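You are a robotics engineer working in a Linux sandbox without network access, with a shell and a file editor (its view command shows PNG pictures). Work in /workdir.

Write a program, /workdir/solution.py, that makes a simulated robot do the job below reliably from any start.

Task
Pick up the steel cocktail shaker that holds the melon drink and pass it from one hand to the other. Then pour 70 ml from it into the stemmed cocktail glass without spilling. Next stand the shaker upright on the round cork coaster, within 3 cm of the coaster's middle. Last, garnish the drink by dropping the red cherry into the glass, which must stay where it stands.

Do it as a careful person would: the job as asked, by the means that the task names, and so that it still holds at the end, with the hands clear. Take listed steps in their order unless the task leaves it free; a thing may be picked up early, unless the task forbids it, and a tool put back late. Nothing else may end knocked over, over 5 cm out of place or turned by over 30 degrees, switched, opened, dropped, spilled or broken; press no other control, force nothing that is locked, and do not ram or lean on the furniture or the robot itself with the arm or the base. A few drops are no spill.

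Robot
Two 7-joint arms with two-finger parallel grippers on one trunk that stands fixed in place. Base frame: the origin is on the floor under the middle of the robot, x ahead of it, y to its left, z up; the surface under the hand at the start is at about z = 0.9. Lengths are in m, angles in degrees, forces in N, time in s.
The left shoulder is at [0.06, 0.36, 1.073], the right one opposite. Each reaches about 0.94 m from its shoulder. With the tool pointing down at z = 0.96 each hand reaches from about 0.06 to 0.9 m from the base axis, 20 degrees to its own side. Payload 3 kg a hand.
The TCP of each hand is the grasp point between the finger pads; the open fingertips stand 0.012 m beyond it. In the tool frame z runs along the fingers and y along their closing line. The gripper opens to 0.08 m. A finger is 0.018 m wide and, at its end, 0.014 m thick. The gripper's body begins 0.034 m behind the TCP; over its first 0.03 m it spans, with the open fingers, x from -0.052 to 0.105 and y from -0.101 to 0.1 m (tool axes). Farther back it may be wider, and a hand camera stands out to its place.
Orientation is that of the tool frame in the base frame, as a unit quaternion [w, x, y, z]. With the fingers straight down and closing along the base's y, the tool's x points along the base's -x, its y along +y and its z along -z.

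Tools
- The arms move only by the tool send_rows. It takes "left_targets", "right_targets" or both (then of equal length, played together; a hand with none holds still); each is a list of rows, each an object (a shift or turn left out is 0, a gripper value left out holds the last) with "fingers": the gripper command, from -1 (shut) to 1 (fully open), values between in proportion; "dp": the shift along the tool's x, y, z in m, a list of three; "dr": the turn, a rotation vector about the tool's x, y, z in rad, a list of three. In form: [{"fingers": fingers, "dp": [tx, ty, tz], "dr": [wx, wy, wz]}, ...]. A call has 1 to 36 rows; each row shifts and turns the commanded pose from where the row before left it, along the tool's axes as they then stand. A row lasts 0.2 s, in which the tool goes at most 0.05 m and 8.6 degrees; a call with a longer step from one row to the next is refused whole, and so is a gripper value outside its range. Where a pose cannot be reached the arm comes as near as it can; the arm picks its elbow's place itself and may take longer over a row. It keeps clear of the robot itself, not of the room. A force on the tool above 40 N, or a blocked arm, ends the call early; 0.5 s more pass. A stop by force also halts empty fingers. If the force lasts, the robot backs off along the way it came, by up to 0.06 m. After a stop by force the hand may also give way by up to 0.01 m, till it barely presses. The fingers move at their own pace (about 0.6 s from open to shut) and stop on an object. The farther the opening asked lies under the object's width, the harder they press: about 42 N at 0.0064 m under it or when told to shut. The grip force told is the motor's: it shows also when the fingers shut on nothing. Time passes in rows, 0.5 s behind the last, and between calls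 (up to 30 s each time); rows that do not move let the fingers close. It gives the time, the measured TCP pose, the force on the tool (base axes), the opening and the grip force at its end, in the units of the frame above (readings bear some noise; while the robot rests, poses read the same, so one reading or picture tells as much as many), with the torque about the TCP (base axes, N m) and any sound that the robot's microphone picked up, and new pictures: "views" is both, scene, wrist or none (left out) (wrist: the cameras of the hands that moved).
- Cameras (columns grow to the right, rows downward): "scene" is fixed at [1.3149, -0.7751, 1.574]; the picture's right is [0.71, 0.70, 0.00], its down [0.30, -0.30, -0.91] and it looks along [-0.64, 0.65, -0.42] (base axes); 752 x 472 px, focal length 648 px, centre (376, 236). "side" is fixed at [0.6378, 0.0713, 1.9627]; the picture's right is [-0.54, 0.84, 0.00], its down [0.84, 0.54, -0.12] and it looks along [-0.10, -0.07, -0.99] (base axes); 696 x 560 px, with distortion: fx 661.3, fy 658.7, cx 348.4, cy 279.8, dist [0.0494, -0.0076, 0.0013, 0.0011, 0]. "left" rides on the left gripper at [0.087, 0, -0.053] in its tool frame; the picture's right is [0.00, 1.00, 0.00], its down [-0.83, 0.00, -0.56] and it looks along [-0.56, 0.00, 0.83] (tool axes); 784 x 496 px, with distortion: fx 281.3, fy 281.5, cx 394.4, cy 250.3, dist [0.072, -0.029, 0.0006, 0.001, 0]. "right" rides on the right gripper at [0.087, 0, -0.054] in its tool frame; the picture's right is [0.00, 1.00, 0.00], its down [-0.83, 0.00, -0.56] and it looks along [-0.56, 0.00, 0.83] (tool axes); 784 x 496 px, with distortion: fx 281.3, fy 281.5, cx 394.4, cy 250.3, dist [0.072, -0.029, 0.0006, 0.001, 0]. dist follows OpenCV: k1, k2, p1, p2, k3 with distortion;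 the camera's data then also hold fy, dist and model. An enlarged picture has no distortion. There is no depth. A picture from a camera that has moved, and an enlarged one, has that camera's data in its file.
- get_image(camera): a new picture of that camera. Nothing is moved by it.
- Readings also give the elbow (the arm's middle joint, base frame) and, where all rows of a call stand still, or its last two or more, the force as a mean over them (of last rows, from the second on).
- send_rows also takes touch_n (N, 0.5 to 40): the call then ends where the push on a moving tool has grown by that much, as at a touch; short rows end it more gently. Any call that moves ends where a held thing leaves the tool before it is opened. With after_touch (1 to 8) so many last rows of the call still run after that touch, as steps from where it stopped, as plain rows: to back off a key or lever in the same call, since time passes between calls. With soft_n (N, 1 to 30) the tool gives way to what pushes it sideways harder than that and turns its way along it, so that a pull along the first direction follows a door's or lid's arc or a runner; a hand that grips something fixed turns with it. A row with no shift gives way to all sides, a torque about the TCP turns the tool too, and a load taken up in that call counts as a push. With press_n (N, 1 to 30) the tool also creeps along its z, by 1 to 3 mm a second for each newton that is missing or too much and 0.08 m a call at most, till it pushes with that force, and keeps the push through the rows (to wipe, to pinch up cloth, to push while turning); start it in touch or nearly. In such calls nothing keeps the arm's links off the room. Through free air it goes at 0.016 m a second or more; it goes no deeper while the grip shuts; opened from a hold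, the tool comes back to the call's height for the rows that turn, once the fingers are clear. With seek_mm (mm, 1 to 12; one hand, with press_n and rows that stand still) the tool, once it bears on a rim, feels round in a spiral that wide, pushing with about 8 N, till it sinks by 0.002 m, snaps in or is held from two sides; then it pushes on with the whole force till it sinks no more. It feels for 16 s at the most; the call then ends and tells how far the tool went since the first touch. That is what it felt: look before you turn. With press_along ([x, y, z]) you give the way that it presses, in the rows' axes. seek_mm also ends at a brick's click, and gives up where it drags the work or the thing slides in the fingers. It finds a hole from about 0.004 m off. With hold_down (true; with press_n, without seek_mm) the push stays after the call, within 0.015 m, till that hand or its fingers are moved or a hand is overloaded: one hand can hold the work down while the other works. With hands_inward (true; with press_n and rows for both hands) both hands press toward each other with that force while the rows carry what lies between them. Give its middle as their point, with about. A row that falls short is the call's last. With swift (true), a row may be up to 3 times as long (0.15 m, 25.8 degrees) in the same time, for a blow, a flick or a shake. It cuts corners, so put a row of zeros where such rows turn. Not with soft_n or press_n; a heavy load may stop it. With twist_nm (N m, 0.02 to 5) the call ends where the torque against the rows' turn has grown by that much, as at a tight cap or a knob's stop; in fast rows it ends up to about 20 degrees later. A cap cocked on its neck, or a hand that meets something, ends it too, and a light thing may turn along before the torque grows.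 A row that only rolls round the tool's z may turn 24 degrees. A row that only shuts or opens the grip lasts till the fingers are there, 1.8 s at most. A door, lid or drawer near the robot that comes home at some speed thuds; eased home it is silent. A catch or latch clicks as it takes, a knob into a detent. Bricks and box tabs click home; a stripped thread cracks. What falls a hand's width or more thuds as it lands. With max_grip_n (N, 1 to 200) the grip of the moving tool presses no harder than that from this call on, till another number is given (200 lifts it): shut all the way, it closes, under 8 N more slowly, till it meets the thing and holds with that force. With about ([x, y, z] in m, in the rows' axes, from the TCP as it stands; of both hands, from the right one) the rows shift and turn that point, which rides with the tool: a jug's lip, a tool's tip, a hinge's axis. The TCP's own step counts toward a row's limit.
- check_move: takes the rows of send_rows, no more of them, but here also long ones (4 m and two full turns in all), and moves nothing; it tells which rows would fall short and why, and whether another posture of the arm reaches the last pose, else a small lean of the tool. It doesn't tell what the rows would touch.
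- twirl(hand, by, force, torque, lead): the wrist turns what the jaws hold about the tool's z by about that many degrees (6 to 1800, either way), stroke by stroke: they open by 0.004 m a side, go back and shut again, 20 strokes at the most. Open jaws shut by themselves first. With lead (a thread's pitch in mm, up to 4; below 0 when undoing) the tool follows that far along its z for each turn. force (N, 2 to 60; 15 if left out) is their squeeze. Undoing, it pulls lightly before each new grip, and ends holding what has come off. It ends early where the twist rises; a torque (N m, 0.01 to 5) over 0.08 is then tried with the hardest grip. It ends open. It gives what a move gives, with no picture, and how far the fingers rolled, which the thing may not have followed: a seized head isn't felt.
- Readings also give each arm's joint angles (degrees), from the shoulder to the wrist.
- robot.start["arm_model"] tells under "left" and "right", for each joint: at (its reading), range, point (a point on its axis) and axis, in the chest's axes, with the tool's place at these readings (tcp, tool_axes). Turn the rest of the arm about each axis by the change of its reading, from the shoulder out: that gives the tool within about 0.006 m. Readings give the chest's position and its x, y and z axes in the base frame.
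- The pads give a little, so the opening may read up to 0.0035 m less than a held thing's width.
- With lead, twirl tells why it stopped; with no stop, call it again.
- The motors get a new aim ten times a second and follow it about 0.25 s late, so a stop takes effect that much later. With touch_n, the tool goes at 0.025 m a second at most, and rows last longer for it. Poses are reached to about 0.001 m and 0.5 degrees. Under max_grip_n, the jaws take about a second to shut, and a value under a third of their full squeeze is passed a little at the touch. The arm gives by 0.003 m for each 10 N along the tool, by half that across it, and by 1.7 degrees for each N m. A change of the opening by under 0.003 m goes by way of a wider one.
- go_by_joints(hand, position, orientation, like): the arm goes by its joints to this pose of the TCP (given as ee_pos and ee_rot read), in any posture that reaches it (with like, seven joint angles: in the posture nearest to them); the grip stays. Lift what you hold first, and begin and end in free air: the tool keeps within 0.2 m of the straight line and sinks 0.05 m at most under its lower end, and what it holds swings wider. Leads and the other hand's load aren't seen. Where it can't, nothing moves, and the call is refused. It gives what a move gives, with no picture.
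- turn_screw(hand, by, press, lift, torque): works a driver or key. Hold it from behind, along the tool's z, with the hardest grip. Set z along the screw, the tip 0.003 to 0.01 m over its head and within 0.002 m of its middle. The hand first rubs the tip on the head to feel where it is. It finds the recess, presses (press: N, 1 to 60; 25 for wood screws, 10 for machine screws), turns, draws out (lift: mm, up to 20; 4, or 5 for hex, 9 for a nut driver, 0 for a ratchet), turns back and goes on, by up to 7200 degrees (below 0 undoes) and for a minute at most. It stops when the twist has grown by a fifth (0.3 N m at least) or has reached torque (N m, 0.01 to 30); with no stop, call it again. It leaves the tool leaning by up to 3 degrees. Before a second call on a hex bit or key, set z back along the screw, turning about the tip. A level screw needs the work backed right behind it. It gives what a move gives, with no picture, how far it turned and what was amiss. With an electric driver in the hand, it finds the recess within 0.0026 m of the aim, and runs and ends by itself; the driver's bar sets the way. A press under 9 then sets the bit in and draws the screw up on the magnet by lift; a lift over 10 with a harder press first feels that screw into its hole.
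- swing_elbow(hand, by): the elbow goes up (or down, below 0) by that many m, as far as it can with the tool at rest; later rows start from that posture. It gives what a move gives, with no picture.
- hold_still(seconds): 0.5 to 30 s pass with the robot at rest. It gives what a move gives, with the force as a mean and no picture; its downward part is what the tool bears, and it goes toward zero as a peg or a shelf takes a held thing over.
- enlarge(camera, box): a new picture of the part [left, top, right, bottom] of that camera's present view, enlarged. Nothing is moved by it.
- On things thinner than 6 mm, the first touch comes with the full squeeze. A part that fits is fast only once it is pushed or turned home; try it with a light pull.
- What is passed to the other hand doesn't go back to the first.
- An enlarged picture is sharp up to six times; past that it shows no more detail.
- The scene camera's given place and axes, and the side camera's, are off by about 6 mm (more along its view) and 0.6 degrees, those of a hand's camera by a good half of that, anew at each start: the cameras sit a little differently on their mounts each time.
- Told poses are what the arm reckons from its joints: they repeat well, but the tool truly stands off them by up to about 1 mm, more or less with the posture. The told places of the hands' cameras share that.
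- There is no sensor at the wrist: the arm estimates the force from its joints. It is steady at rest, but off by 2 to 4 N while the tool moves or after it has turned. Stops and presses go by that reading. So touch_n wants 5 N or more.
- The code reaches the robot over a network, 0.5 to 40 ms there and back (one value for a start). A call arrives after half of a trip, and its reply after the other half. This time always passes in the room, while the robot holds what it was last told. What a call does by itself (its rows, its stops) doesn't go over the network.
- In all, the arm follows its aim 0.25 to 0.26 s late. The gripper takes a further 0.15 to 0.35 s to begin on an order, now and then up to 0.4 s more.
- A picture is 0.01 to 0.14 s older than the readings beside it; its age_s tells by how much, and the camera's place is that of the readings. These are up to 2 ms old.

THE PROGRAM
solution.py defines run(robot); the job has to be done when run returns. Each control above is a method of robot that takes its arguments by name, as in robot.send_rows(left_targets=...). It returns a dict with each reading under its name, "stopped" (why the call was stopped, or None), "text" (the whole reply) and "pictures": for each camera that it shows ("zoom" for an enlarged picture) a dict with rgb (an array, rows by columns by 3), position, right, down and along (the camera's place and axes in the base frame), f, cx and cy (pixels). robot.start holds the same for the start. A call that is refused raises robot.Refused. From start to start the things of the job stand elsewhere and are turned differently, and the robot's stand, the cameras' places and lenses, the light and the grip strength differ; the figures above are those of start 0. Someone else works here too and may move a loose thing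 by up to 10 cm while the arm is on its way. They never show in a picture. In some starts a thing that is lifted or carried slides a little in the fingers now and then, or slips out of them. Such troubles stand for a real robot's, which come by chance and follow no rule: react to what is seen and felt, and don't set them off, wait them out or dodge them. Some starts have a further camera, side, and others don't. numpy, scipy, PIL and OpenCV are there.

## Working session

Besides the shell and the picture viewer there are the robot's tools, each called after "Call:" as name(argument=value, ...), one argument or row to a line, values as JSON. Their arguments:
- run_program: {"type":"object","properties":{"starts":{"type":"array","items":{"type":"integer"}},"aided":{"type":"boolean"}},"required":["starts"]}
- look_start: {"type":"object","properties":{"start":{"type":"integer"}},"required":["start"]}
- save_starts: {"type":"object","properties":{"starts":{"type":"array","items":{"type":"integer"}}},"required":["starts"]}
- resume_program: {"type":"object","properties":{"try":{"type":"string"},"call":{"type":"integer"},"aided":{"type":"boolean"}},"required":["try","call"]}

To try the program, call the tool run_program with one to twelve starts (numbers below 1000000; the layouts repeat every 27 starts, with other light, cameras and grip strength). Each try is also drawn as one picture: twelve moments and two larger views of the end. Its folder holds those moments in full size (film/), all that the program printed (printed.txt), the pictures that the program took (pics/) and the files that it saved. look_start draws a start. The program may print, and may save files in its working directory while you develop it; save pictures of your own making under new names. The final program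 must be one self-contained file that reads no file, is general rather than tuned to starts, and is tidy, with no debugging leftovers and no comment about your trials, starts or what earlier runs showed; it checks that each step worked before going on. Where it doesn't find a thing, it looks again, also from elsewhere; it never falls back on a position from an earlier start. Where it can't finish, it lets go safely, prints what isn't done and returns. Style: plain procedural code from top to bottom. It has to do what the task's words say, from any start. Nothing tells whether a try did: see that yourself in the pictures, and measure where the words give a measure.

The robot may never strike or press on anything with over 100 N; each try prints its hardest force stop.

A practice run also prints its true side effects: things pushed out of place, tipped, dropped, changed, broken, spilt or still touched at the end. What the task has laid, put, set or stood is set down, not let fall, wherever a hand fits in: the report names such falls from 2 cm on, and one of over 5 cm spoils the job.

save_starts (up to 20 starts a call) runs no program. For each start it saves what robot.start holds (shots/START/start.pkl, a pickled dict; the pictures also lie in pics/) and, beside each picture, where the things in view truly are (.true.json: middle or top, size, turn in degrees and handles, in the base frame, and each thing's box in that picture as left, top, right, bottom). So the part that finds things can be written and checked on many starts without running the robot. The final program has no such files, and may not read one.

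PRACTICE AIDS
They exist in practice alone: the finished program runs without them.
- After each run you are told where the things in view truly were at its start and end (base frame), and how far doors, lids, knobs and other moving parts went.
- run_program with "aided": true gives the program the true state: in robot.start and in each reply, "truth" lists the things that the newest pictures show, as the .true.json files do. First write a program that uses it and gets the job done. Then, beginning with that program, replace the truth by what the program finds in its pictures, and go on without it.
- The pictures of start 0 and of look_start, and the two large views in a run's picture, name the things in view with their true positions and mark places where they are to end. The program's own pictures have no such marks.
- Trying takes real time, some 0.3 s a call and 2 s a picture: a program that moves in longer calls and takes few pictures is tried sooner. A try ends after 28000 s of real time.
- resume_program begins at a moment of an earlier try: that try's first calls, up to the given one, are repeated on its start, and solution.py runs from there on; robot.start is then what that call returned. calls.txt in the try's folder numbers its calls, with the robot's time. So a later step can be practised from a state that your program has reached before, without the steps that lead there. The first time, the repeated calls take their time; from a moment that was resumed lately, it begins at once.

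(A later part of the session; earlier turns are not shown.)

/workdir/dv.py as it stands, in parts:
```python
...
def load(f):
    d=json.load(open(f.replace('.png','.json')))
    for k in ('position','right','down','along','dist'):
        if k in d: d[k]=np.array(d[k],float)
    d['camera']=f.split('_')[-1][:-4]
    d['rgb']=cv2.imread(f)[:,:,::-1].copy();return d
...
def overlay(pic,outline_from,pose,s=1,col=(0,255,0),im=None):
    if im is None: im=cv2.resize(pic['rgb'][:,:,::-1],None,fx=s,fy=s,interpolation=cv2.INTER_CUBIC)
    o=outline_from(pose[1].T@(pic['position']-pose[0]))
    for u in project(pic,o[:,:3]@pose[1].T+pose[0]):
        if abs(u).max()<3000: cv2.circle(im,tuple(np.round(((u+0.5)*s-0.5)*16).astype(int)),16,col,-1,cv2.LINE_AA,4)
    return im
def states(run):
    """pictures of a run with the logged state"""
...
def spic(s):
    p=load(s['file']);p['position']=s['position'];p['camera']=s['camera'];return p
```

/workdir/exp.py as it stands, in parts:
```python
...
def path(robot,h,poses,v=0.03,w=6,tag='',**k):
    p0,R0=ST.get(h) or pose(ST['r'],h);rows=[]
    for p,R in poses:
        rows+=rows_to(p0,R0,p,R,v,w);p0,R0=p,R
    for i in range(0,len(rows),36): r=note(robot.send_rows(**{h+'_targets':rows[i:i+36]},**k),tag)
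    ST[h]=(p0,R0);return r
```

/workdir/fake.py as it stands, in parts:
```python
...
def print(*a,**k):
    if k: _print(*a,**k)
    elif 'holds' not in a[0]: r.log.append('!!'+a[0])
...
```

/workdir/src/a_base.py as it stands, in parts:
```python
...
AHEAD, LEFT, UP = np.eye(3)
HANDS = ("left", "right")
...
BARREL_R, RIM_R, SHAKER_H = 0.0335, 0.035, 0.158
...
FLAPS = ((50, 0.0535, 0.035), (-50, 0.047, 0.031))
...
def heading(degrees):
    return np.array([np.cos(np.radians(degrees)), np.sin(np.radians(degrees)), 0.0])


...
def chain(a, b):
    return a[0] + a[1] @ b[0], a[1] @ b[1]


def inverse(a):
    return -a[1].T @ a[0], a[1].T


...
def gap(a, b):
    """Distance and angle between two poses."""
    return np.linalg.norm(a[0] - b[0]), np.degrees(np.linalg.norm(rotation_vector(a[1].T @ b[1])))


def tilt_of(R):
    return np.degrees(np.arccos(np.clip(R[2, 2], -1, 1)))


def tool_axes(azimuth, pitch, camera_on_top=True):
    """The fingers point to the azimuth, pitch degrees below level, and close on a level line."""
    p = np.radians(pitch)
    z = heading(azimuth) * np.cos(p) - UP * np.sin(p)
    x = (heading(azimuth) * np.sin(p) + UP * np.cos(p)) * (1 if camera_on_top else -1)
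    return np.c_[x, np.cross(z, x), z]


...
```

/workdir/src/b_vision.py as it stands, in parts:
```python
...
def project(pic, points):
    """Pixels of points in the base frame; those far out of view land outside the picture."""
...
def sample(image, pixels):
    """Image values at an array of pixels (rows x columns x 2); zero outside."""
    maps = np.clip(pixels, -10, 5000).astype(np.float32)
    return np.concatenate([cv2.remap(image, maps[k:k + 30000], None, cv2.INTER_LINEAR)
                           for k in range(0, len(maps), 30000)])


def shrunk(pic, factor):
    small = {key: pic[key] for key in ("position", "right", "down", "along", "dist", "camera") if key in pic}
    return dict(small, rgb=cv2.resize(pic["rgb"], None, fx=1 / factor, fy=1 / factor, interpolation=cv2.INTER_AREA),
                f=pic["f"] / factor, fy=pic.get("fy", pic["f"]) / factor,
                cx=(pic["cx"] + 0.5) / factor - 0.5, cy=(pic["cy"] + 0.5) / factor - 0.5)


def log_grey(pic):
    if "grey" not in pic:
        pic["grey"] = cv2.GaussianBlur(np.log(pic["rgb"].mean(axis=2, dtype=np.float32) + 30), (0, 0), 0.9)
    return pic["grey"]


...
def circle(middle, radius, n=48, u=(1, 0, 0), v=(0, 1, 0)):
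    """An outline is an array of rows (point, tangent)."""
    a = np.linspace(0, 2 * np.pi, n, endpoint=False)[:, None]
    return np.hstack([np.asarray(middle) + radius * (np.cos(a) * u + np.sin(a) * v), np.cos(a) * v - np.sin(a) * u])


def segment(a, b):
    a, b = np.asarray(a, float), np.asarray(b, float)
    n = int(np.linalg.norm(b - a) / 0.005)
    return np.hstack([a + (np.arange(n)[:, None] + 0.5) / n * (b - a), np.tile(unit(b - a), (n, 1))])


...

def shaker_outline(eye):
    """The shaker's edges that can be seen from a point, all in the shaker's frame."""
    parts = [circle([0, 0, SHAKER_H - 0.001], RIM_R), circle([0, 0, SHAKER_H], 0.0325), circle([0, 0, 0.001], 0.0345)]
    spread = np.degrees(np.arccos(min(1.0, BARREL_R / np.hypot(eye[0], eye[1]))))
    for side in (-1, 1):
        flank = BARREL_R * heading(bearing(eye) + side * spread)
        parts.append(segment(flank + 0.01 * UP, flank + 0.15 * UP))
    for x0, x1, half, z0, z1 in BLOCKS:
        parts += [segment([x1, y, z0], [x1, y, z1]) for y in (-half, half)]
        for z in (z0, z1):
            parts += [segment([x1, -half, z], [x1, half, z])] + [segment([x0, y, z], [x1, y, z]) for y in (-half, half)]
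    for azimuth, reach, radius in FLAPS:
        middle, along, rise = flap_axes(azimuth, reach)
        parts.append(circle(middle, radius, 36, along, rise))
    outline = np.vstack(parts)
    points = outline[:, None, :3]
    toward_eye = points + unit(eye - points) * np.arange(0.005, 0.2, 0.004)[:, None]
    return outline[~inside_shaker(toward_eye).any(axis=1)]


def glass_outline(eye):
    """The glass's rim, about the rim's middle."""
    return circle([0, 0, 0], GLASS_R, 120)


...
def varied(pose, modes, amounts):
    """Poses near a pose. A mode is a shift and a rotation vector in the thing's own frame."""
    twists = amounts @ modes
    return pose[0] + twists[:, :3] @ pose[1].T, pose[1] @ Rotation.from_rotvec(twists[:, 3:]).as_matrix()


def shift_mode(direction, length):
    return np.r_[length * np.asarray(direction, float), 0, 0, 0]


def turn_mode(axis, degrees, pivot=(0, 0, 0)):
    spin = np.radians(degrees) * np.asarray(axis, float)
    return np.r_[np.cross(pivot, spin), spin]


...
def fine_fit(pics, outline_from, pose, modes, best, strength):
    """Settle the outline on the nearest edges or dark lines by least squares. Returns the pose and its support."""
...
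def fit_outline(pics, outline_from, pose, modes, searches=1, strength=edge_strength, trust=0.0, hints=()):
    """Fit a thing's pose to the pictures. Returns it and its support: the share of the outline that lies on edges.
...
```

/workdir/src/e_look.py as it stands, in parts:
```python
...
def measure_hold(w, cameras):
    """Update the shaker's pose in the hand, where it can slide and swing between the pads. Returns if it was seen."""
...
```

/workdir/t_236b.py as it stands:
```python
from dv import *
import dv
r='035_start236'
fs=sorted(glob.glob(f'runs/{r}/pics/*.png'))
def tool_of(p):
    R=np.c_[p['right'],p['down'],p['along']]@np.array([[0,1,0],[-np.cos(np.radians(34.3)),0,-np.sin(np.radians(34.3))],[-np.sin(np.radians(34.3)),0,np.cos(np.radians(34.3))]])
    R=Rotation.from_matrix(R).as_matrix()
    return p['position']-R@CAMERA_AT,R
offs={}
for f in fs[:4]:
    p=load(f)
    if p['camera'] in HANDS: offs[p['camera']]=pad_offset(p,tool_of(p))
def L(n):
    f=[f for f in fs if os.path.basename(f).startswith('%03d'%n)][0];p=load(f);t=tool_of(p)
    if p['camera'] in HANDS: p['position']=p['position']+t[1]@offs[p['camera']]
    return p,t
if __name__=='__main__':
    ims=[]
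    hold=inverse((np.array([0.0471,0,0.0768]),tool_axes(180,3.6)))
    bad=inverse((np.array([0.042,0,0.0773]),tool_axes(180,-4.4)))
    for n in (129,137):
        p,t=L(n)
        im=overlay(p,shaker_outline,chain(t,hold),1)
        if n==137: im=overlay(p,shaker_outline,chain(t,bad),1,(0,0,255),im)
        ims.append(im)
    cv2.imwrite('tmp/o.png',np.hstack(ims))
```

View /workdir/tmp/o.png

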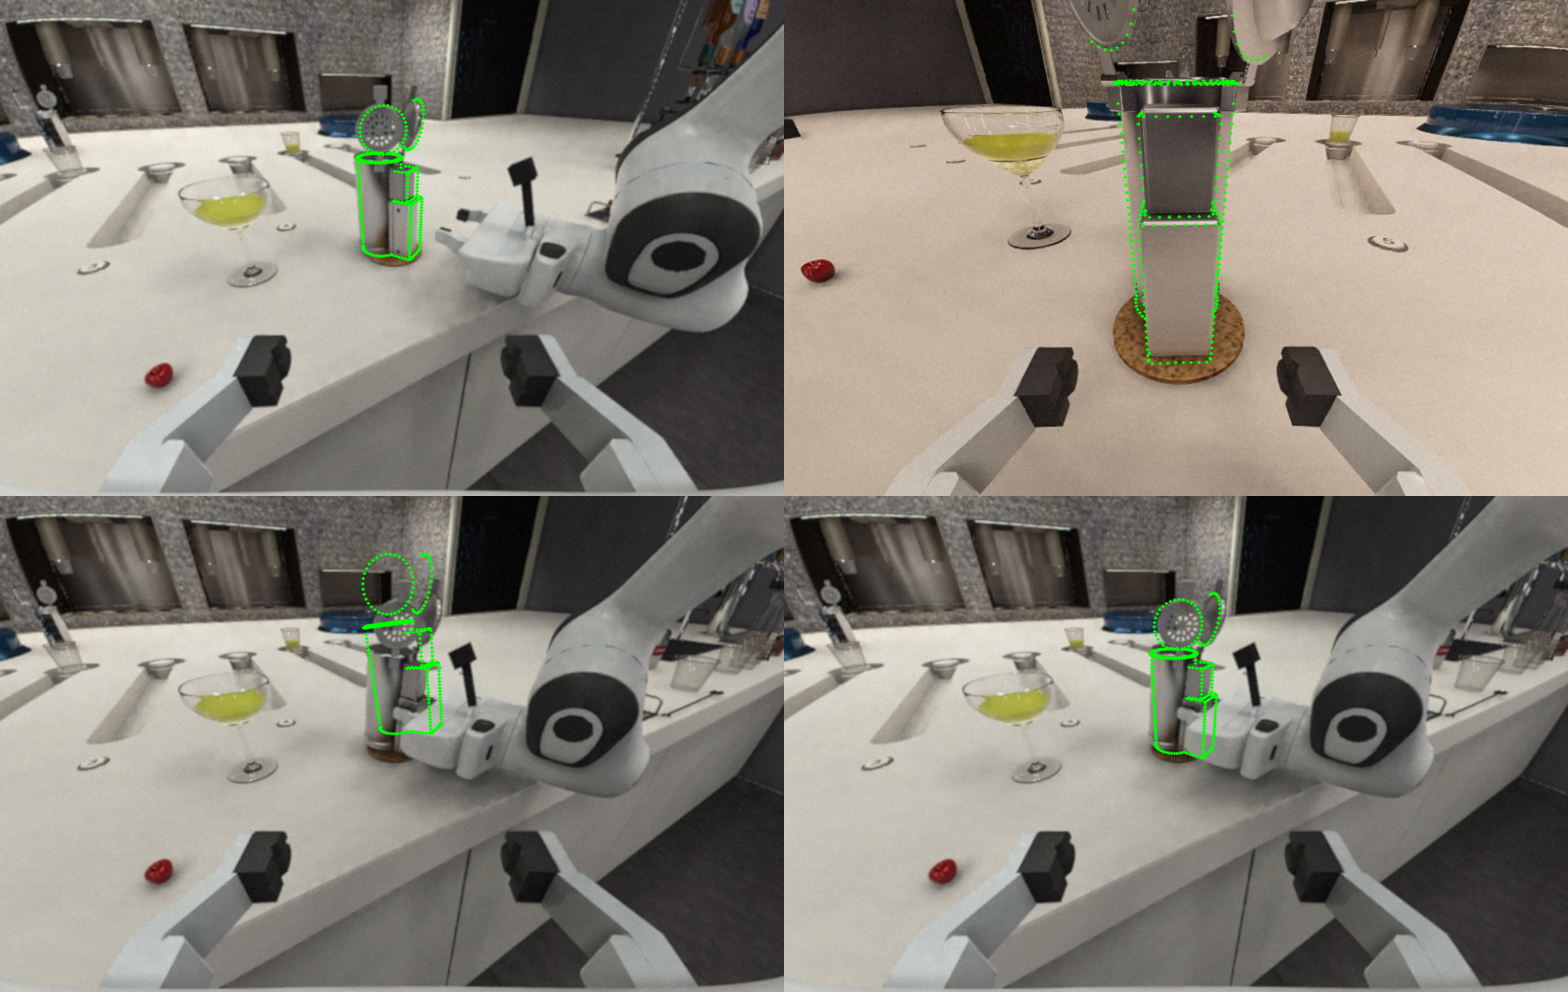

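```bash
cd /workdir && sed -n 250,265p src/b_vision.py; cat > t_236d.py <<'EOF'
from t_236b import *
good=inverse((np.array([0.0471,0,0.0768]),tool_axes(180,3.6)))
bad=inverse((np.array([0.0415,0,0.0772]),tool_axes(180,-4.8)))
def mh(hold,t,pics):
    tcp, R = inverse(hold)
    modes = [shift_mode(R[:, 0], 0.012), shift_mode(R[:, 1], 0.0015), shift_mode(R[:, 2], 0.004),
             turn_mode(R[:, 1], 8, tcp), turn_mode(UP, 0.5)]
    hints = [np.array([slide, 0, 0, swing, 0]) for slide, swing in product((0, -0.5), (-1.2, -0.6, 0.6, 1.2))]
    pose, support = fit_outline(pics, shaker_outline, chain(t,hold), modes, searches=4, trust=0.1, hints=hints)
    g=inverse(chain(inverse(t),pose))
    each=[fine_fit([q],shaker_outline,pose,np.array([shift_mode(AHEAD,1e-5)]),np.zeros(1),edge_strength)[1] for q in pics]
    return 'sup %.2f'%support,np.round(each,2),g[0],'pitch %.1f'%-np.degrees(np.arcsin(g[1][2,2])),'tilt %.1f'%tilt_of(pose[1]),(pose[0]+pose[1]@[0.016,0,0.079]).round(3)
for l,r,hold in ((136,137,good),(142,143,good),(142,143,bad)):
    pl,_=L(l);pr,t=L(r)
    for fl,fr in ((2,2),(1,2),(1,1)):
        print(l,r,fl,fr,*mh(hold,t,[shrunk(pl,fl),shrunk(pr,fr)]))
    print(' right full',*mh(hold,t,[shrunk(pr,1)]))
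    print(' left full',*mh(hold,t,[shrunk(pl,1)]))
EOF
python3 t_236d.py
```

```text
    Hints are further amounts of the modes to start from.
    """
    modes = np.array(modes)
    starts = [np.zeros(len(modes)), *hints] + [rough_fit(pics, outline_from, pose, modes, k) for k in range(searches)]
    fits = [fine_fit(pics, outline_from, pose, modes, start, strength) for start in starts]
    return fits[int(np.argmax([support + trust * (k == 0) for k, (_, support) in enumerate(fits)]))]


# ---------------------------------------------------------------- searching the bar top

def table_grid(z, step=0.005):
    xs, ys = (np.arange(low, high, step) for low, high in WORK_AREA)
    return np.stack(np.meshgrid(xs, ys, [z], indexing="ij"), axis=-1)[:, :, 0]


def best_places(grid, score, count):
136 137 2 2 sup 0.37 [0.24 0.5 ] [0.0471 0.     0.077 ] pitch 1.8 tilt 1.5 [ 0.763 -0.253  1.033]
136 137 1 2 sup 0.43 [0.35 0.5 ] [0.0472 0.0001 0.077 ] pitch 1.6 tilt 1.7 [ 0.763 -0.253  1.033]
136 137 1 1 sup 0.38 [0.32 0.45] [0.0478 0.0001 0.0769] pitch 3.4 tilt 0.3 [ 0.763 -0.253  1.034]
 right full sup 0.62 [0.62] [ 0.0424 -0.      0.0772] pitch -3.9 tilt 7.2 [ 0.759 -0.256  1.031]
 left full sup 0.36 [0.36] [0.0491 0.0001 0.0775] pitch 1.2 tilt 2.1 [ 0.764 -0.252  1.032]
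142 143 2 2 sup 0.38 [0.18 0.57] [0.047 0.    0.077] pitch 1.6 tilt 6.3 [ 0.772 -0.251  0.991]
142 143 1 2 sup 0.46 [0.35 0.57] [0.0472 0.0001 0.077 ] pitch 1.5 tilt 6.2 [ 0.772 -0.25   0.991]
142 143 1 1 sup 0.49 [0.34 0.63] [0.0473 0.     0.0772] pitch 1.8 tilt 6.5 [ 0.772 -0.25   0.991]
 right full sup 0.58 [0.58] [ 0.0475 -0.      0.0774] pitch 2.5 tilt 7.2 [ 0.772 -0.25   0.991]
 left full sup 0.35 [0.35] [0.0492 0.0004 0.0775] pitch 1.6 tilt 6.3 [ 0.773 -0.249  0.991]
142 143 2 2 sup 0.37 [0.14 0.59] [ 0.0421 -0.0001  0.0771] pitch -4.1 tilt 0.6 [ 0.768 -0.253  0.988]
142 143 1 2 sup 0.42 [0.25 0.58] [ 0.0423 -0.      0.0771] pitch -3.7 tilt 1.0 [ 0.768 -0.253  0.988]
142 143 1 1 sup 0.44 [0.24 0.63] [ 0.0422 -0.0001  0.0772] pitch -4.2 tilt 0.5 [ 0.768 -0.253  0.988]
 right full sup 0.64 [0.64] [ 0.0421 -0.0001  0.0772] pitch -4.4 tilt 0.3 [ 0.768 -0.253  0.987]
 left full sup 0.35 [0.35] [0.0479 0.0008 0.0769] pitch 1.0 tilt 5.7 [ 0.772 -0.25   0.991]
```

```bash
cd /workdir && nproc; ls runs/*/state.pkl | wc -l; ls runs/*/state.pkl | cut -c6-8 | uniq -c | tr '\n' ' '; cat > mkbench.py <<'EOF'
from dv import *
import re
out=[]
for f in sorted(glob.glob('runs/*/state.pkl')):
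    run=f[5:-10]
    if int(run[:3])<12: continue
    try: S=states(run)
    except Exception as e: continue
    holds={int(m[1]):m[2] for m in re.finditer(r"HOLD #(\d+) (\[.*?\])",open(f'runs/{run}/log.txt').read())} if os.path.exists(f'runs/{run}/log.txt') else {}
    byn={s['n']:s for s in S};items=[]
    for n,cams in holds.items():
        cams=eval(cams)
        ss=[byn.get(n-len(cams)+1+i) for i in range(len(cams))]
        if None in ss or [s['camera'] for s in ss]!=cams or ss[0]['holder']!='right': continue
        if not ss[-1]['truth'].get('right cocktail shaker'): continue
        items.append((run,n,cams,ss))
    out+=items
    print(run,len(items),sum(len(i[2])==2 for i in items),end=' | ')
pickle.dump(out,open('tmp/bench.pkl','wb'));print(len(out))
EOF
python3 mkbench.py | tail -c 2500
```

```text
2
77
      1 008       1 009       1 010       3 011       3 013       4 016       6 018      12 019      12 021       8 022      10 023       4 024       4 025       1 030       1 031       6 032 013_start1 0 0 | 013_start4 0 0 | 013_start7 0 0 | 016_start22 0 0 | 016_start24 0 0 | 016_start3 0 0 | 016_start7 0 0 | 018_start112 0 0 | 018_start122 0 0 | 018_start124 0 0 | 018_start129 0 0 | 018_start131 0 0 | 018_start132 0 0 | 019_start108 0 0 | 019_start109 0 0 | 019_start110 0 0 | 019_start113 0 0 | 019_start114 0 0 | 019_start116 0 0 | 019_start117 0 0 | 019_start118 0 0 | 019_start119 0 0 | 019_start121 0 0 | 019_start123 0 0 | 019_start125 0 0 | 021_start200 0 0 | 021_start201 0 0 | 021_start202 0 0 | 021_start203 0 0 | 021_start204 0 0 | 021_start205 0 0 | 021_start206 0 0 | 021_start207 0 0 | 021_start208 0 0 | 021_start209 0 0 | 021_start210 0 0 | 021_start211 0 0 | 022_start135 25 2 | 022_start136 24 2 | 022_start137 22 2 | 022_start138 23 2 | 022_start139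 23 2 | 022_start140 24 2 | 022_start141 23 2 | 022_start142 22 2 | 023_start143 23 2 | 023_start144 22 2 | 023_start145 22 2 | 023_start158 23 2 | 023_start159 22 2 | 023_start160 23 2 | 023_start161 22 2 | 023_start162 0 0 | 023_start163 11 4 | 023_start164 24 2 | 024_start171 23 2 | 024_start173 25 3 | 024_start176 25 3 | 024_start179 28 4 | 025_start171 29 5 | 025_start177 28 5 | 025_start180 28 5 | 025_start186 28 5 | 030_start221 29 4 | 031_start221 23 3 | 032_start108 24 3 | 032_start110 23 3 | 032_start113 24 3 | 032_start119 23 3 | 032_start123 22 3 | 032_start130 25 4 | 785
```

```bash
cd /workdir && cat > bench.py <<'EOF'
from dv import *
import dv, t_236b
from multiprocessing import Pool
cv2.setNumThreads(1)
B=pickle.load(open('tmp/bench.pkl','rb'))
def cases():
    if os.path.exists('tmp/cases.pkl'): return pickle.load(open('tmp/cases.pkl','rb'))
    runs={}
    for it in B: runs.setdefault(it[0],[]).append(it)
    out=[]
    for run,its in runs.items():
        its=sorted(its,key=lambda i:i[1])
        for k in sorted({0,len(its)//2,len(its)-3,len(its)-2}):
            _,n,cams,ss=its[k];s=ss[-1]
            ref=its[k+1][3][0]['hold'];t=s['truth']['right cocktail shaker'];p=chain(s['tools']['right'],ref)
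            e=np.linalg.norm(p[0]+p[1]@[0.016,0,0.079]-t['centre']);dt=abs(tilt_of(p[1])-t['tilt'])
            if e>0.004 or dt>2.5: print('skip',run,n,e,dt);continue
            out.append((run,n,{q['camera']:spic(q) for q in ss},s['tools']['right'],ref))
    ref=inverse((np.array([0.0472,0.0001,0.077]),tool_axes(180,1.6)))
    for l,r in ((136,137),(142,143)):
        pr,t=t_236b.L(r);out.append(('236',r,{'left':t_236b.L(l)[0],'right':pr},t,ref))
    pickle.dump(out,open('tmp/cases.pkl','wb'));return out
C=cases()
def one(job):
    i,swing,slide,both=job
    run,n,pics,t,ref=C[i]
    tcp,R=inverse(ref)
    prior=varied(ref,np.array([shift_mode(R[:,0],slide),turn_mode(R[:,1],swing,tcp)]),np.ones((1,2)))
    w=SimpleNamespace(holder='right',hold=(prior[0][0],prior[1][0]))
    dv.picture=lambda w,c:dict(pics[c]); dv.tool_pose=lambda w,h:t
    t0=time.time();ok=dv.measure_hold(w,HANDS if both else ['right'])
    d,a=gap(inverse(ref),inverse(w.hold))
    return run,n,swing,slide,ok,round(d*1000,1),round(a,1),round(time.time()-t0,1)
def go(both=False,perts=((0,0),(2.5,0),(-8,0.004),(8,-0.004)),show=12):
    jobs=[(i,*p,both) for i in range(len(C)) for p in perts if not both or len(C[i][2])==2]
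    with Pool(2) as P: R=P.map(one,jobs,4)
    for p in perts:
        a=np.array([r[4:] for r in R if r[2:4]==p],float)
        print(p,'n',len(a),'fail',int((a[:,0]==0).sum()),'deg',np.percentile(a[:,2],[50,90,100]).round(1),'>3:',int((a[:,2]>3).sum()),'>5:',int((a[:,2]>5).sum()),'mm',np.percentile(a[:,1],[50,90,100]).round(1),'t %.1f'%a[:,3].mean())
    for r in sorted(R,key=lambda r:-r[6])[:show]: print('  ',r)
    print([r[5:7] for r in R if r[0]=='236'])
if __name__=='__main__':
    print(len(C));go()
EOF
export OMP_NUM_THREADS=1; time python3 bench.py
```

```text
skip 024_start176 123 0.0012866536056709513 2.7441230439718547
skip 030_start221 26 0.025179384251406287 12.861974968631259
skip 031_start221 34 0.0054215762064305775 0.8438848076805556
skip 031_start221 70 0.005773291988935106 0.021894878813242258
skip 031_start221 116 0.0065368106569526985 0.1942881113881525
skip 031_start221 123 0.005973224677512097 0.5398086772249652
skip 032_start123 137 0.005748359675425691 2.4479840648659525
127
(0, 0) n 127 fail 0 deg [0.1 0.6 2. ] >3: 0 >5: 0 mm [0.1 1.2 2.3] t 1.0
(2.5, 0) n 127 fail 0 deg [0.2 0.6 2.1] >3: 0 >5: 0 mm [0.4 1.3 2.3] t 0.9
(-8, 0.004) n 127 fail 1 deg [ 0.2  6.6 23. ] >3: 18 >5: 15 mm [ 0.7  2.3 21.3] t 1.0
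(8, -0.004) n 127 fail 4 deg [ 0.2  5.2 22.9] >3: 16 >5: 13 mm [ 0.5  4.7 38.4] t 0.9
   ('032_start119', 137, -8, 0.004, True, np.float64(21.3), np.float64(23.0), 1.0)
   ('032_start119', 137, 8, -0.004, True, np.float64(22.7), np.float64(22.9), 1.0)
   ('032_start130', 144, 8, -0.004, True, np.float64(17.2), np.float64(16.4), 1.0)
   ('032_start130', 50, 8, -0.004, True, np.float64(38.4), np.float64(12.2), 0.9)
   ('022_start136', 28, -8, 0.004, True, np.float64(2.4), np.float64(12.1), 1.0)
   ('023_start145', 26, -8, 0.004, True, np.float64(2.3), np.float64(11.2), 1.0)
   ('032_start110', 54, -8, 0.004, True, np.float64(2.1), np.float64(11.1), 1.0)
   ('025_start177', 32, -8, 0.004, True, np.float64(1.9), np.float64(10.2), 0.9)
   ('024_start179', 26, -8, 0.004, True, np.float64(2.2), np.float64(9.6), 1.0)
   ('032_start119', 48, -8, 0.004, True, np.float64(1.8), np.float64(9.6), 0.9)
   ('022_start136', 28, 8, -0.004, False, np.float64(4.7), np.float64(8.0), 1.0)
   ('023_start145', 26, 8, -0.004, False, np.float64(4.7), np.float64(8.0), 1.1)
[(np.float64(0.3), np.float64(0.1)), (np.float64(0.7), np.float64(1.6)), (np.float64(1.9), np.float64(1.6)), (np.float64(5.4), np.float64(6.6)), (np.float64(0.3), np.float64(0.1)), (np.float64(0.3), np.float64(0.1)), (np.float64(0.4), np.float64(0.1)), (np.float64(0.3), np.float64(0.1))]
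real	4m6.418s
user	7m34.608s
sys	0m22.707s
```

```bash
cd /workdir && cat > bench2.py <<'EOF'
from bench import *
def sup_at(pics,pose):
    return fine_fit(pics,shaker_outline,pose,np.array([shift_mode(AHEAD,1e-5)]),np.zeros(1),edge_strength)[1]
def two(job):
    i,swing,slide=job
    run,n,pics,t,ref=C[i]
    tcp,R=inverse(ref)
    prior=varied(ref,np.array([shift_mode(R[:,0],slide),turn_mode(R[:,1],swing,tcp)]),np.ones((1,2)))
    w=SimpleNamespace(holder='right',hold=(prior[0][0],prior[1][0]))
    dv.picture=lambda w,c:dict(pics[c]); dv.tool_pose=lambda w,h:t
    ok=dv.measure_hold(w,['right'])
    d,a=gap(inverse(ref),inverse(w.hold))
    if a<4: return None
    q=[shrunk(pics['right'],2)];g=inverse(w.hold);g0=inverse(ref)
    return i,run,n,swing,ok,'got %.2f ref %.2f'%(sup_at(q,chain(t,w.hold)),sup_at(q,chain(t,ref))),'pitch %.1f ref %.1f'%(-np.degrees(np.arcsin(g[1][2,2])),-np.degrees(np.arcsin(g0[1][2,2]))),((g[0]-g0[0])*1000).round(1)
jobs=[(i,*p) for i in range(len(C)) for p in ((-8,0.004),(8,-0.004))]
with Pool(2) as P:
    for r in P.map(two,jobs,4):
        if r: print(*r)
EOF
export OMP_NUM_THREADS=1; time python3 bench2.py
```

```text
4 022_start136 28 -8 True got 0.41 ref 0.47 pitch -5.6 ref 6.4 [-2.  -0.4 -1.2]
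4 022_start136 28 8 False got 0.14 ref 0.47 pitch 14.4 ref 6.4 [-0.6 -0.   4.7]
15 022_start138 115 -8 True got 0.51 ref 0.47 pitch -2.7 ref 4.9 [-5.4 -0.1  1.2]
15 022_start138 115 8 True got 0.51 ref 0.47 pitch -2.4 ref 4.9 [-5.2 -0.   1.2]
32 023_start143 26 -8 True got 0.58 ref 0.54 pitch -1.6 ref 4.9 [-5.4 -0.   0. ]
32 023_start143 26 8 True got 0.57 ref 0.54 pitch -1.1 ref 4.9 [-5.   0.   0.4]
39 023_start144 108 -8 True got 0.52 ref 0.50 pitch -2.3 ref 4.5 [-5.5 -0.1  0.9]
39 023_start144 108 8 True got 0.52 ref 0.50 pitch -2.3 ref 4.5 [-5.4 -0.   1. ]
40 023_start145 26 -8 True got 0.42 ref 0.50 pitch -5.8 ref 5.4 [-2.  -0.2 -1.2]
40 023_start145 26 8 False got 0.03 ref 0.50 pitch 13.4 ref 5.4 [-0.5 -0.   4.7]
56 023_start161 26 8 False got -0.01 ref 0.53 pitch 14.8 ref 6.8 [-0.6 -0.   4.7]
59 023_start161 108 8 True got 0.55 ref 0.55 pitch 0.5 ref 6.0 [-4.9  0.1  0.2]
60 023_start163 26 8 False got 0.01 ref 0.52 pitch 13.1 ref 5.1 [-0.5 -0.   4.7]
79 024_start179 26 -8 True got 0.46 ref 0.57 pitch -3.7 ref 5.9 [-0.8  0.4 -2. ]
79 024_start179 26 8 True got 0.56 ref 0.57 pitch -0.7 ref 5.9 [-4.9  0.2  0.9]
81 024_start179 130 -8 True got 0.50 ref 0.55 pitch -2.2 ref 5.3 [ 0.6  0.4 -1.4]
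81 024_start179 130 8 True got 0.58 ref 0.55 pitch 0.3 ref 5.3 [-3.2 -0.3  0.4]
87 025_start177 32 -8 True got 0.42 ref 0.49 pitch -5.1 ref 5.1 [-1.4  0.  -1.4]
91 025_start180 26 -8 True got 0.57 ref 0.56 pitch 0.3 ref 4.7 [-5.2  0.6 -1.1]
100 030_start221 123 8 True got 0.51 ref 0.55 pitch -11.3 ref -7.2 [ 0.5  1.1 12.8]
101 030_start221 130 8 True got 0.56 ref 0.59 pitch -11.2 ref -6.8 [-0.2 -0.3 11.7]
103 032_start108 89 -8 True got 0.66 ref 0.57 pitch -4.1 ref 1.2 [-6.3 -0.5 -1.2]
104 032_start108 139 -8 True got 0.42 ref 0.50 pitch -2.6 ref 1.5 [ 1.4  0.9 -3.6]
106 032_start110 54 -8 True got 0.50 ref 0.59 pitch -6.2 ref 4.9 [-1.5 -1.  -1. ]
114 032_start119 48 -8 True got 0.46 ref 0.54 pitch -5.0 ref 4.6 [-1.3 -0.5 -1.2]
115 032_start119 84 -8 True got 0.56 ref 0.50 pitch -2.3 ref 4.4 [ 1.  -0.9 -5.4]
116 032_start119 130 -8 True got 0.44 ref 0.51 pitch -4.8 ref 2.6 [-0.7  0.1 -2. ]
117 032_start119 137 -8 True got 0.52 ref 0.50 pitch -21.1 ref 1.9 [ 4.7 -1.4 20.8]
117 032_start119 137 8 True got 0.50 ref 0.50 pitch -20.9 ref 1.9 [ 8.7 -1.5 20.9]
121 032_start130 50 -8 False got 0.33 ref 0.45 pitch -2.9 ref 5.1 [ 0.3  0.  -3.3]
121 032_start130 50 8 True got 0.45 ref 0.45 pitch 17.3 ref 5.1 [-8.5  0.6 37.4]
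124 032_start130 144 8 True got 0.48 ref 0.50 pitch -16.7 ref -0.3 [ 3.  -0.4 17. ]
125 236 137 8 True got 0.57 ref 0.50 pitch -5.0 ref 1.6 [-5.4 -0.2  0.6]
real	2m12.721s
user	4m2.386s
sys	0m15.586s
```

```bash
cd /workdir && cat > bench3.py <<'EOF'
from bench import *
import inspect
src=open('src/b_vision.py').read()
i=src.index('def shaker_outline');j=src.index('def glass_outline');base=src[i:j]
old='circle([0, 0, SHAKER_H - 0.001], RIM_R), circle([0, 0, SHAKER_H], 0.0325)'
V={'one':'circle([0, 0, SHAKER_H - 0.001], RIM_R)',
   'half':'circle([0, 0, SHAKER_H - 0.001], RIM_R, 24), circle([0, 0, SHAKER_H], 0.0325, 24)',
   'one24':'circle([0, 0, SHAKER_H - 0.001], RIM_R, 24)'}
for k in sys.argv[1:]:
    exec(base.replace(old,V[k]),dv.__dict__);print(k);go(perts=((-8,0.004),(8,-0.004)),show=0)
EOF
export OMP_NUM_THREADS=1; time python3 bench3.py one half one24 | sed 's/np.float64//g'; cat > t_v.py <<'EOF'
from bench import *
ims=[]
for i in (15,4,117,121):
    run,n,pics,t,ref=C[i];ims.append(overlay(pics['right'],shaker_outline,chain(t,ref),2)[:900,380:1180])
cv2.imwrite('tmp/o.png',cv2.resize(np.vstack([np.hstack(ims[:2]),np.hstack(ims[2:])]),None,fx=0.75,fy=0.75,interpolation=cv2.INTER_AREA))
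EOF
python3 t_v.py
```

```text
one
(-8, 0.004) n 127 fail 2 deg [ 0.5  1.5 18.2] >3: 8 >5: 8 mm [ 0.6  2.1 20.3] t 1.2
(8, -0.004) n 127 fail 11 deg [ 0.6 14.7 24.7] >3: 30 >5: 29 mm [ 1.   8.5 38.5] t 1.1
[((5.2), (6.0)), ((0.3), (0.3)), ((0.8), (0.8)), ((0.3), (0.3))]
half
(-8, 0.004) n 127 fail 1 deg [ 0.3  2.4 13. ] >3: 12 >5: 11 mm [ 0.6  2.4 21.8] t 1.1
(8, -0.004) n 127 fail 8 deg [ 0.2  8.  24.5] >3: 21 >5: 21 mm [ 0.8  4.8 39.7] t 1.1
[((5.3), (6.4)), ((0.4), (0.1)), ((0.9), (0.7)), ((0.3), (0.1))]
one24
(-8, 0.004) n 127 fail 1 deg [ 0.4  2.  33.6] >3: 10 >5: 10 mm [ 0.7  2.3 37.1] t 0.7
(8, -0.004) n 127 fail 16 deg [ 0.9 19.5 31.4] >3: 47 >5: 46 mm [ 1.5 10.8 40.4] t 0.6
[((5.2), (5.9)), ((9.4), (22.8)), ((1.0), (0.7)), ((0.4), (0.4))]
real	6m7.086s
user	11m3.977s
sys	0m38.636s
```

View /workdir/tmp/o.png

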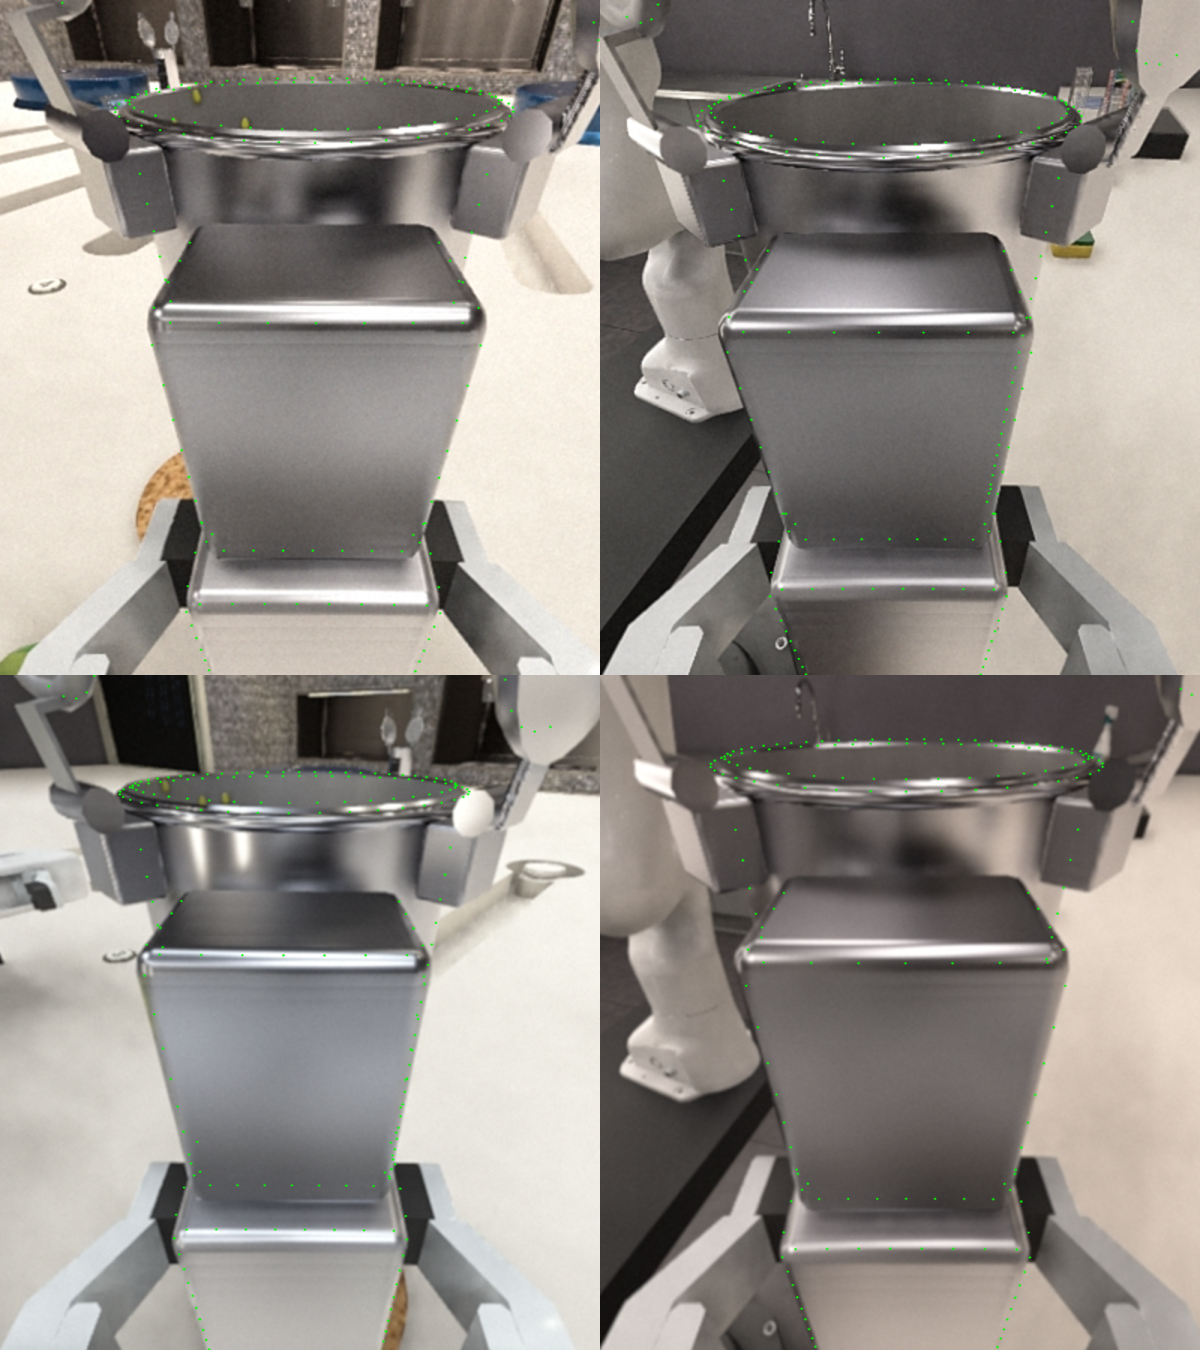

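```bash
cd /workdir && cat > t_v2.py <<'EOF'
from bench import *
# average edge picture on planes fixed to the shaker, over all right-camera cases
def plane_img(origin,u,v,us,vs,cam='right'):
    acc=0;k=0
    G=origin+us[None,:,None]*u+vs[:,None,None]*v
    for run,n,pics,t,ref in C:
        if cam not in pics: continue
        p=pics[cam];s=chain(t,ref)
        px=project(p,G@s[1].T+s[0])
        gy,gx=np.gradient(log_grey(dict(p)));acc=acc+np.minimum(sample(np.hypot(gx,gy),px),0.08);k+=1
    im=acc/k;return (im/im.max()*255).astype(np.uint8)
def grid(im,us,vs):
    im=cv2.cvtColor(im,cv2.COLOR_GRAY2BGR)
    for i,x in enumerate(us):
        if abs(x*200-round(x*200))<1e-6: im[::6,i]=(0,0,255);cv2.putText(im,'%d'%round(x*1000),(i+2,12),0,0.4,(0,255,255))
    for i,x in enumerate(vs):
        if abs(x*200-round(x*200))<1e-6: im[i,::6]=(0,0,255);cv2.putText(im,'%d'%round(x*1000),(2,i-2),0,0.4,(0,255,255))
    return im
ims=[]
us=np.arange(250,600)*1e-4;vs=np.arange(1700,1300,-1)*1e-4
for az,h in ((50,0.006),(-50,0.006)):
    out=heading(az);al=np.cross(UP,out)*-np.sign(az)
    ims.append(grid(plane_img(h*al,out,UP,us,vs),us,vs))
us2=np.arange(-250,250)*1e-4;vs2=np.arange(250,650)*1e-4
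ims.append(grid(plane_img(0.145*UP,LEFT,AHEAD,us2,vs2),us2,vs2))
top=np.hstack(ims)
us3=np.arange(-300,300)*1e-4;vs3=np.arange(1500,900,-1)*1e-4
a=grid(plane_img(0.058*AHEAD,LEFT,UP,us3,vs3),us3,vs3)
vs4=np.arange(1100,500,-1)*1e-4
b=grid(plane_img(0.066*AHEAD,LEFT,UP,us3,vs4),us3,vs4)
cv2.imwrite('tmp/o.png',np.vstack([top,np.hstack([a,b])]))
EOF
python3 t_v2.py
```

```text
(no output)
```

View /workdir/tmp/o.png

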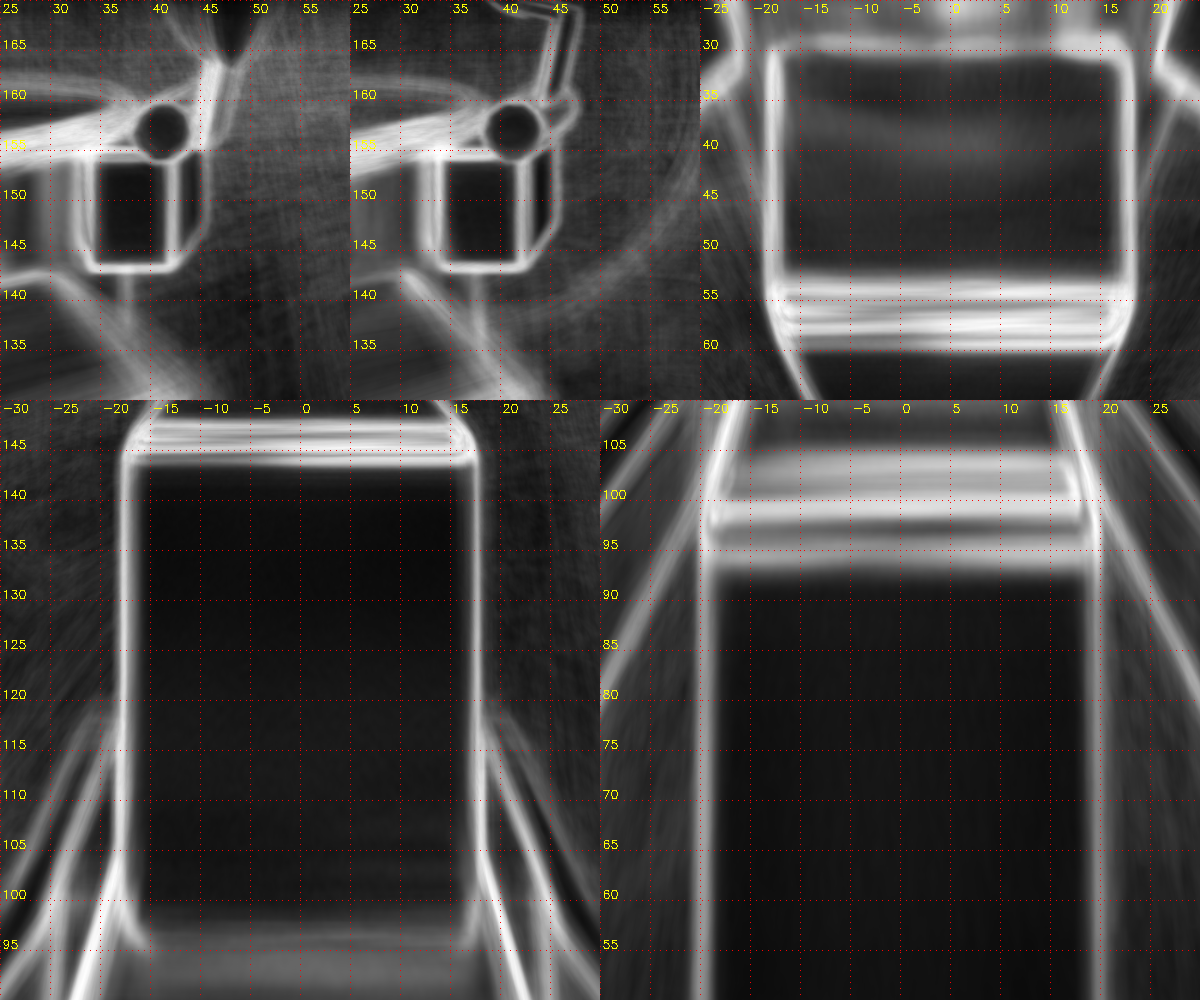

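```bash
cd /workdir && cp -r src src_bak4 && python3 - <<'EOF'
f='src/b_vision.py';s=open(f).read()
s=s.replace('''def segment(a, b):
    a, b = np.asarray(a, float), np.asarray(b, float)
    n = int(np.linalg.norm(b - a) / 0.005)
''','''def segment(a, b, step=0.005):
    a, b = np.asarray(a, float), np.asarray(b, float)
    n = int(np.linalg.norm(b - a) / step)
''')
s=s.replace('''def shaker_outline(eye):''','''def close_up_edges():
    """Edges that show only from just behind the block: its far end, and the brackets and pins of the hinges."""
    parts = [segment([0.0295, -0.016, 0.145], [0.0295, 0.016, 0.145], 0.0025)]
    for azimuth, _, _ in FLAPS:
        out, aside = heading(azimuth), 0.006 * heading(azimuth - 90 * np.sign(azimuth))
        corners = [aside + reach * out + z * UP
                   for reach, z in ((0.0335, 0.154), (0.0335, 0.143), (0.0415, 0.143), (0.0415, 0.154))]
        parts += [segment(a, b, 0.0018) for a, b in zip(corners, corners[1:])]
        parts.append(circle(aside + 0.0412 * out + 0.157 * UP, 0.003, 10, out, UP))
    return parts


def shaker_outline(eye):''')
s=s.replace('''    outline = np.vstack(parts)
    points''','''    outline = np.vstack(parts + (close_up_edges() if np.linalg.norm(eye - [0.1, 0, 0.16]) < 0.05 else []))
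    points''')
open(f,'w').write(s)
EOF
cat > t_v.py <<'EOF'
from bench import *
ims=[]
for i in (15,117):
    run,n,pics,t,ref=C[i];ims.append(overlay(pics['right'],shaker_outline,chain(t,ref),2)[:600,380:1180])
    s=chain(t,ref);print(s[1].T@(pics['right']['position']-s[0]))
cv2.imwrite('tmp/o.png',np.hstack(ims))
EOF
python3 t_v.py; export OMP_NUM_THREADS=1; python3 bench.py | sed 's/np.float64//g'
```

```text
[ 0.0953 -0.0008  0.1683]
[0.1066 0.0033 0.166 ]
127
(0, 0) n 127 fail 0 deg [0.1 0.7 1.8] >3: 0 >5: 0 mm [0.3 1.4 3.1] t 0.8
(2.5, 0) n 127 fail 0 deg [0.2 0.7 2.1] >3: 0 >5: 0 mm [0.3 1.5 3. ] t 0.8
(-8, 0.004) n 127 fail 0 deg [0.1 0.8 2.1] >3: 0 >5: 0 mm [0.4 1.6 3.4] t 0.8
(8, -0.004) n 127 fail 1 deg [ 0.2  1.1 23.3] >3: 7 >5: 5 mm [ 0.3  1.6 23.3] t 0.8
   ('022_start137', 118, 8, -0.004, True, (23.3), (23.3), 0.8)
   ('022_start136', 28, 8, -0.004, True, (21.6), (12.4), 0.7)
   ('023_start163', 26, 8, -0.004, False, (4.7), (8.0), 0.9)
   ('022_start138', 115, 8, -0.004, True, (5.8), (6.8), 0.8)
   ('023_start143', 26, 8, -0.004, True, (6.1), (6.5), 0.9)
   ('030_start221', 130, 8, -0.004, True, (11.7), (4.4), 0.8)
   ('030_start221', 123, 8, -0.004, True, (3.2), (3.2), 0.8)
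   ('022_start136', 67, -8, 0.004, True, (0.8), (2.1), 0.8)
   ('022_start140', 122, 2.5, 0, True, (0.9), (2.1), 0.9)
   ('024_start176', 130, -8, 0.004, True, (1.3), (1.9), 0.7)
   ('024_start176', 130, 8, -0.004, True, (1.3), (1.8), 0.8)
   ('032_start119', 137, 0, 0, True, (0.8), (1.8), 0.9)
[((0.4), (0.1)), ((0.6), (1.6)), ((0.4), (0.1)), ((0.3), (0.2)), ((0.4), (0.1)), ((0.4), (0.1)), ((0.4), (0.1)), ((0.4), (0.1))]
```

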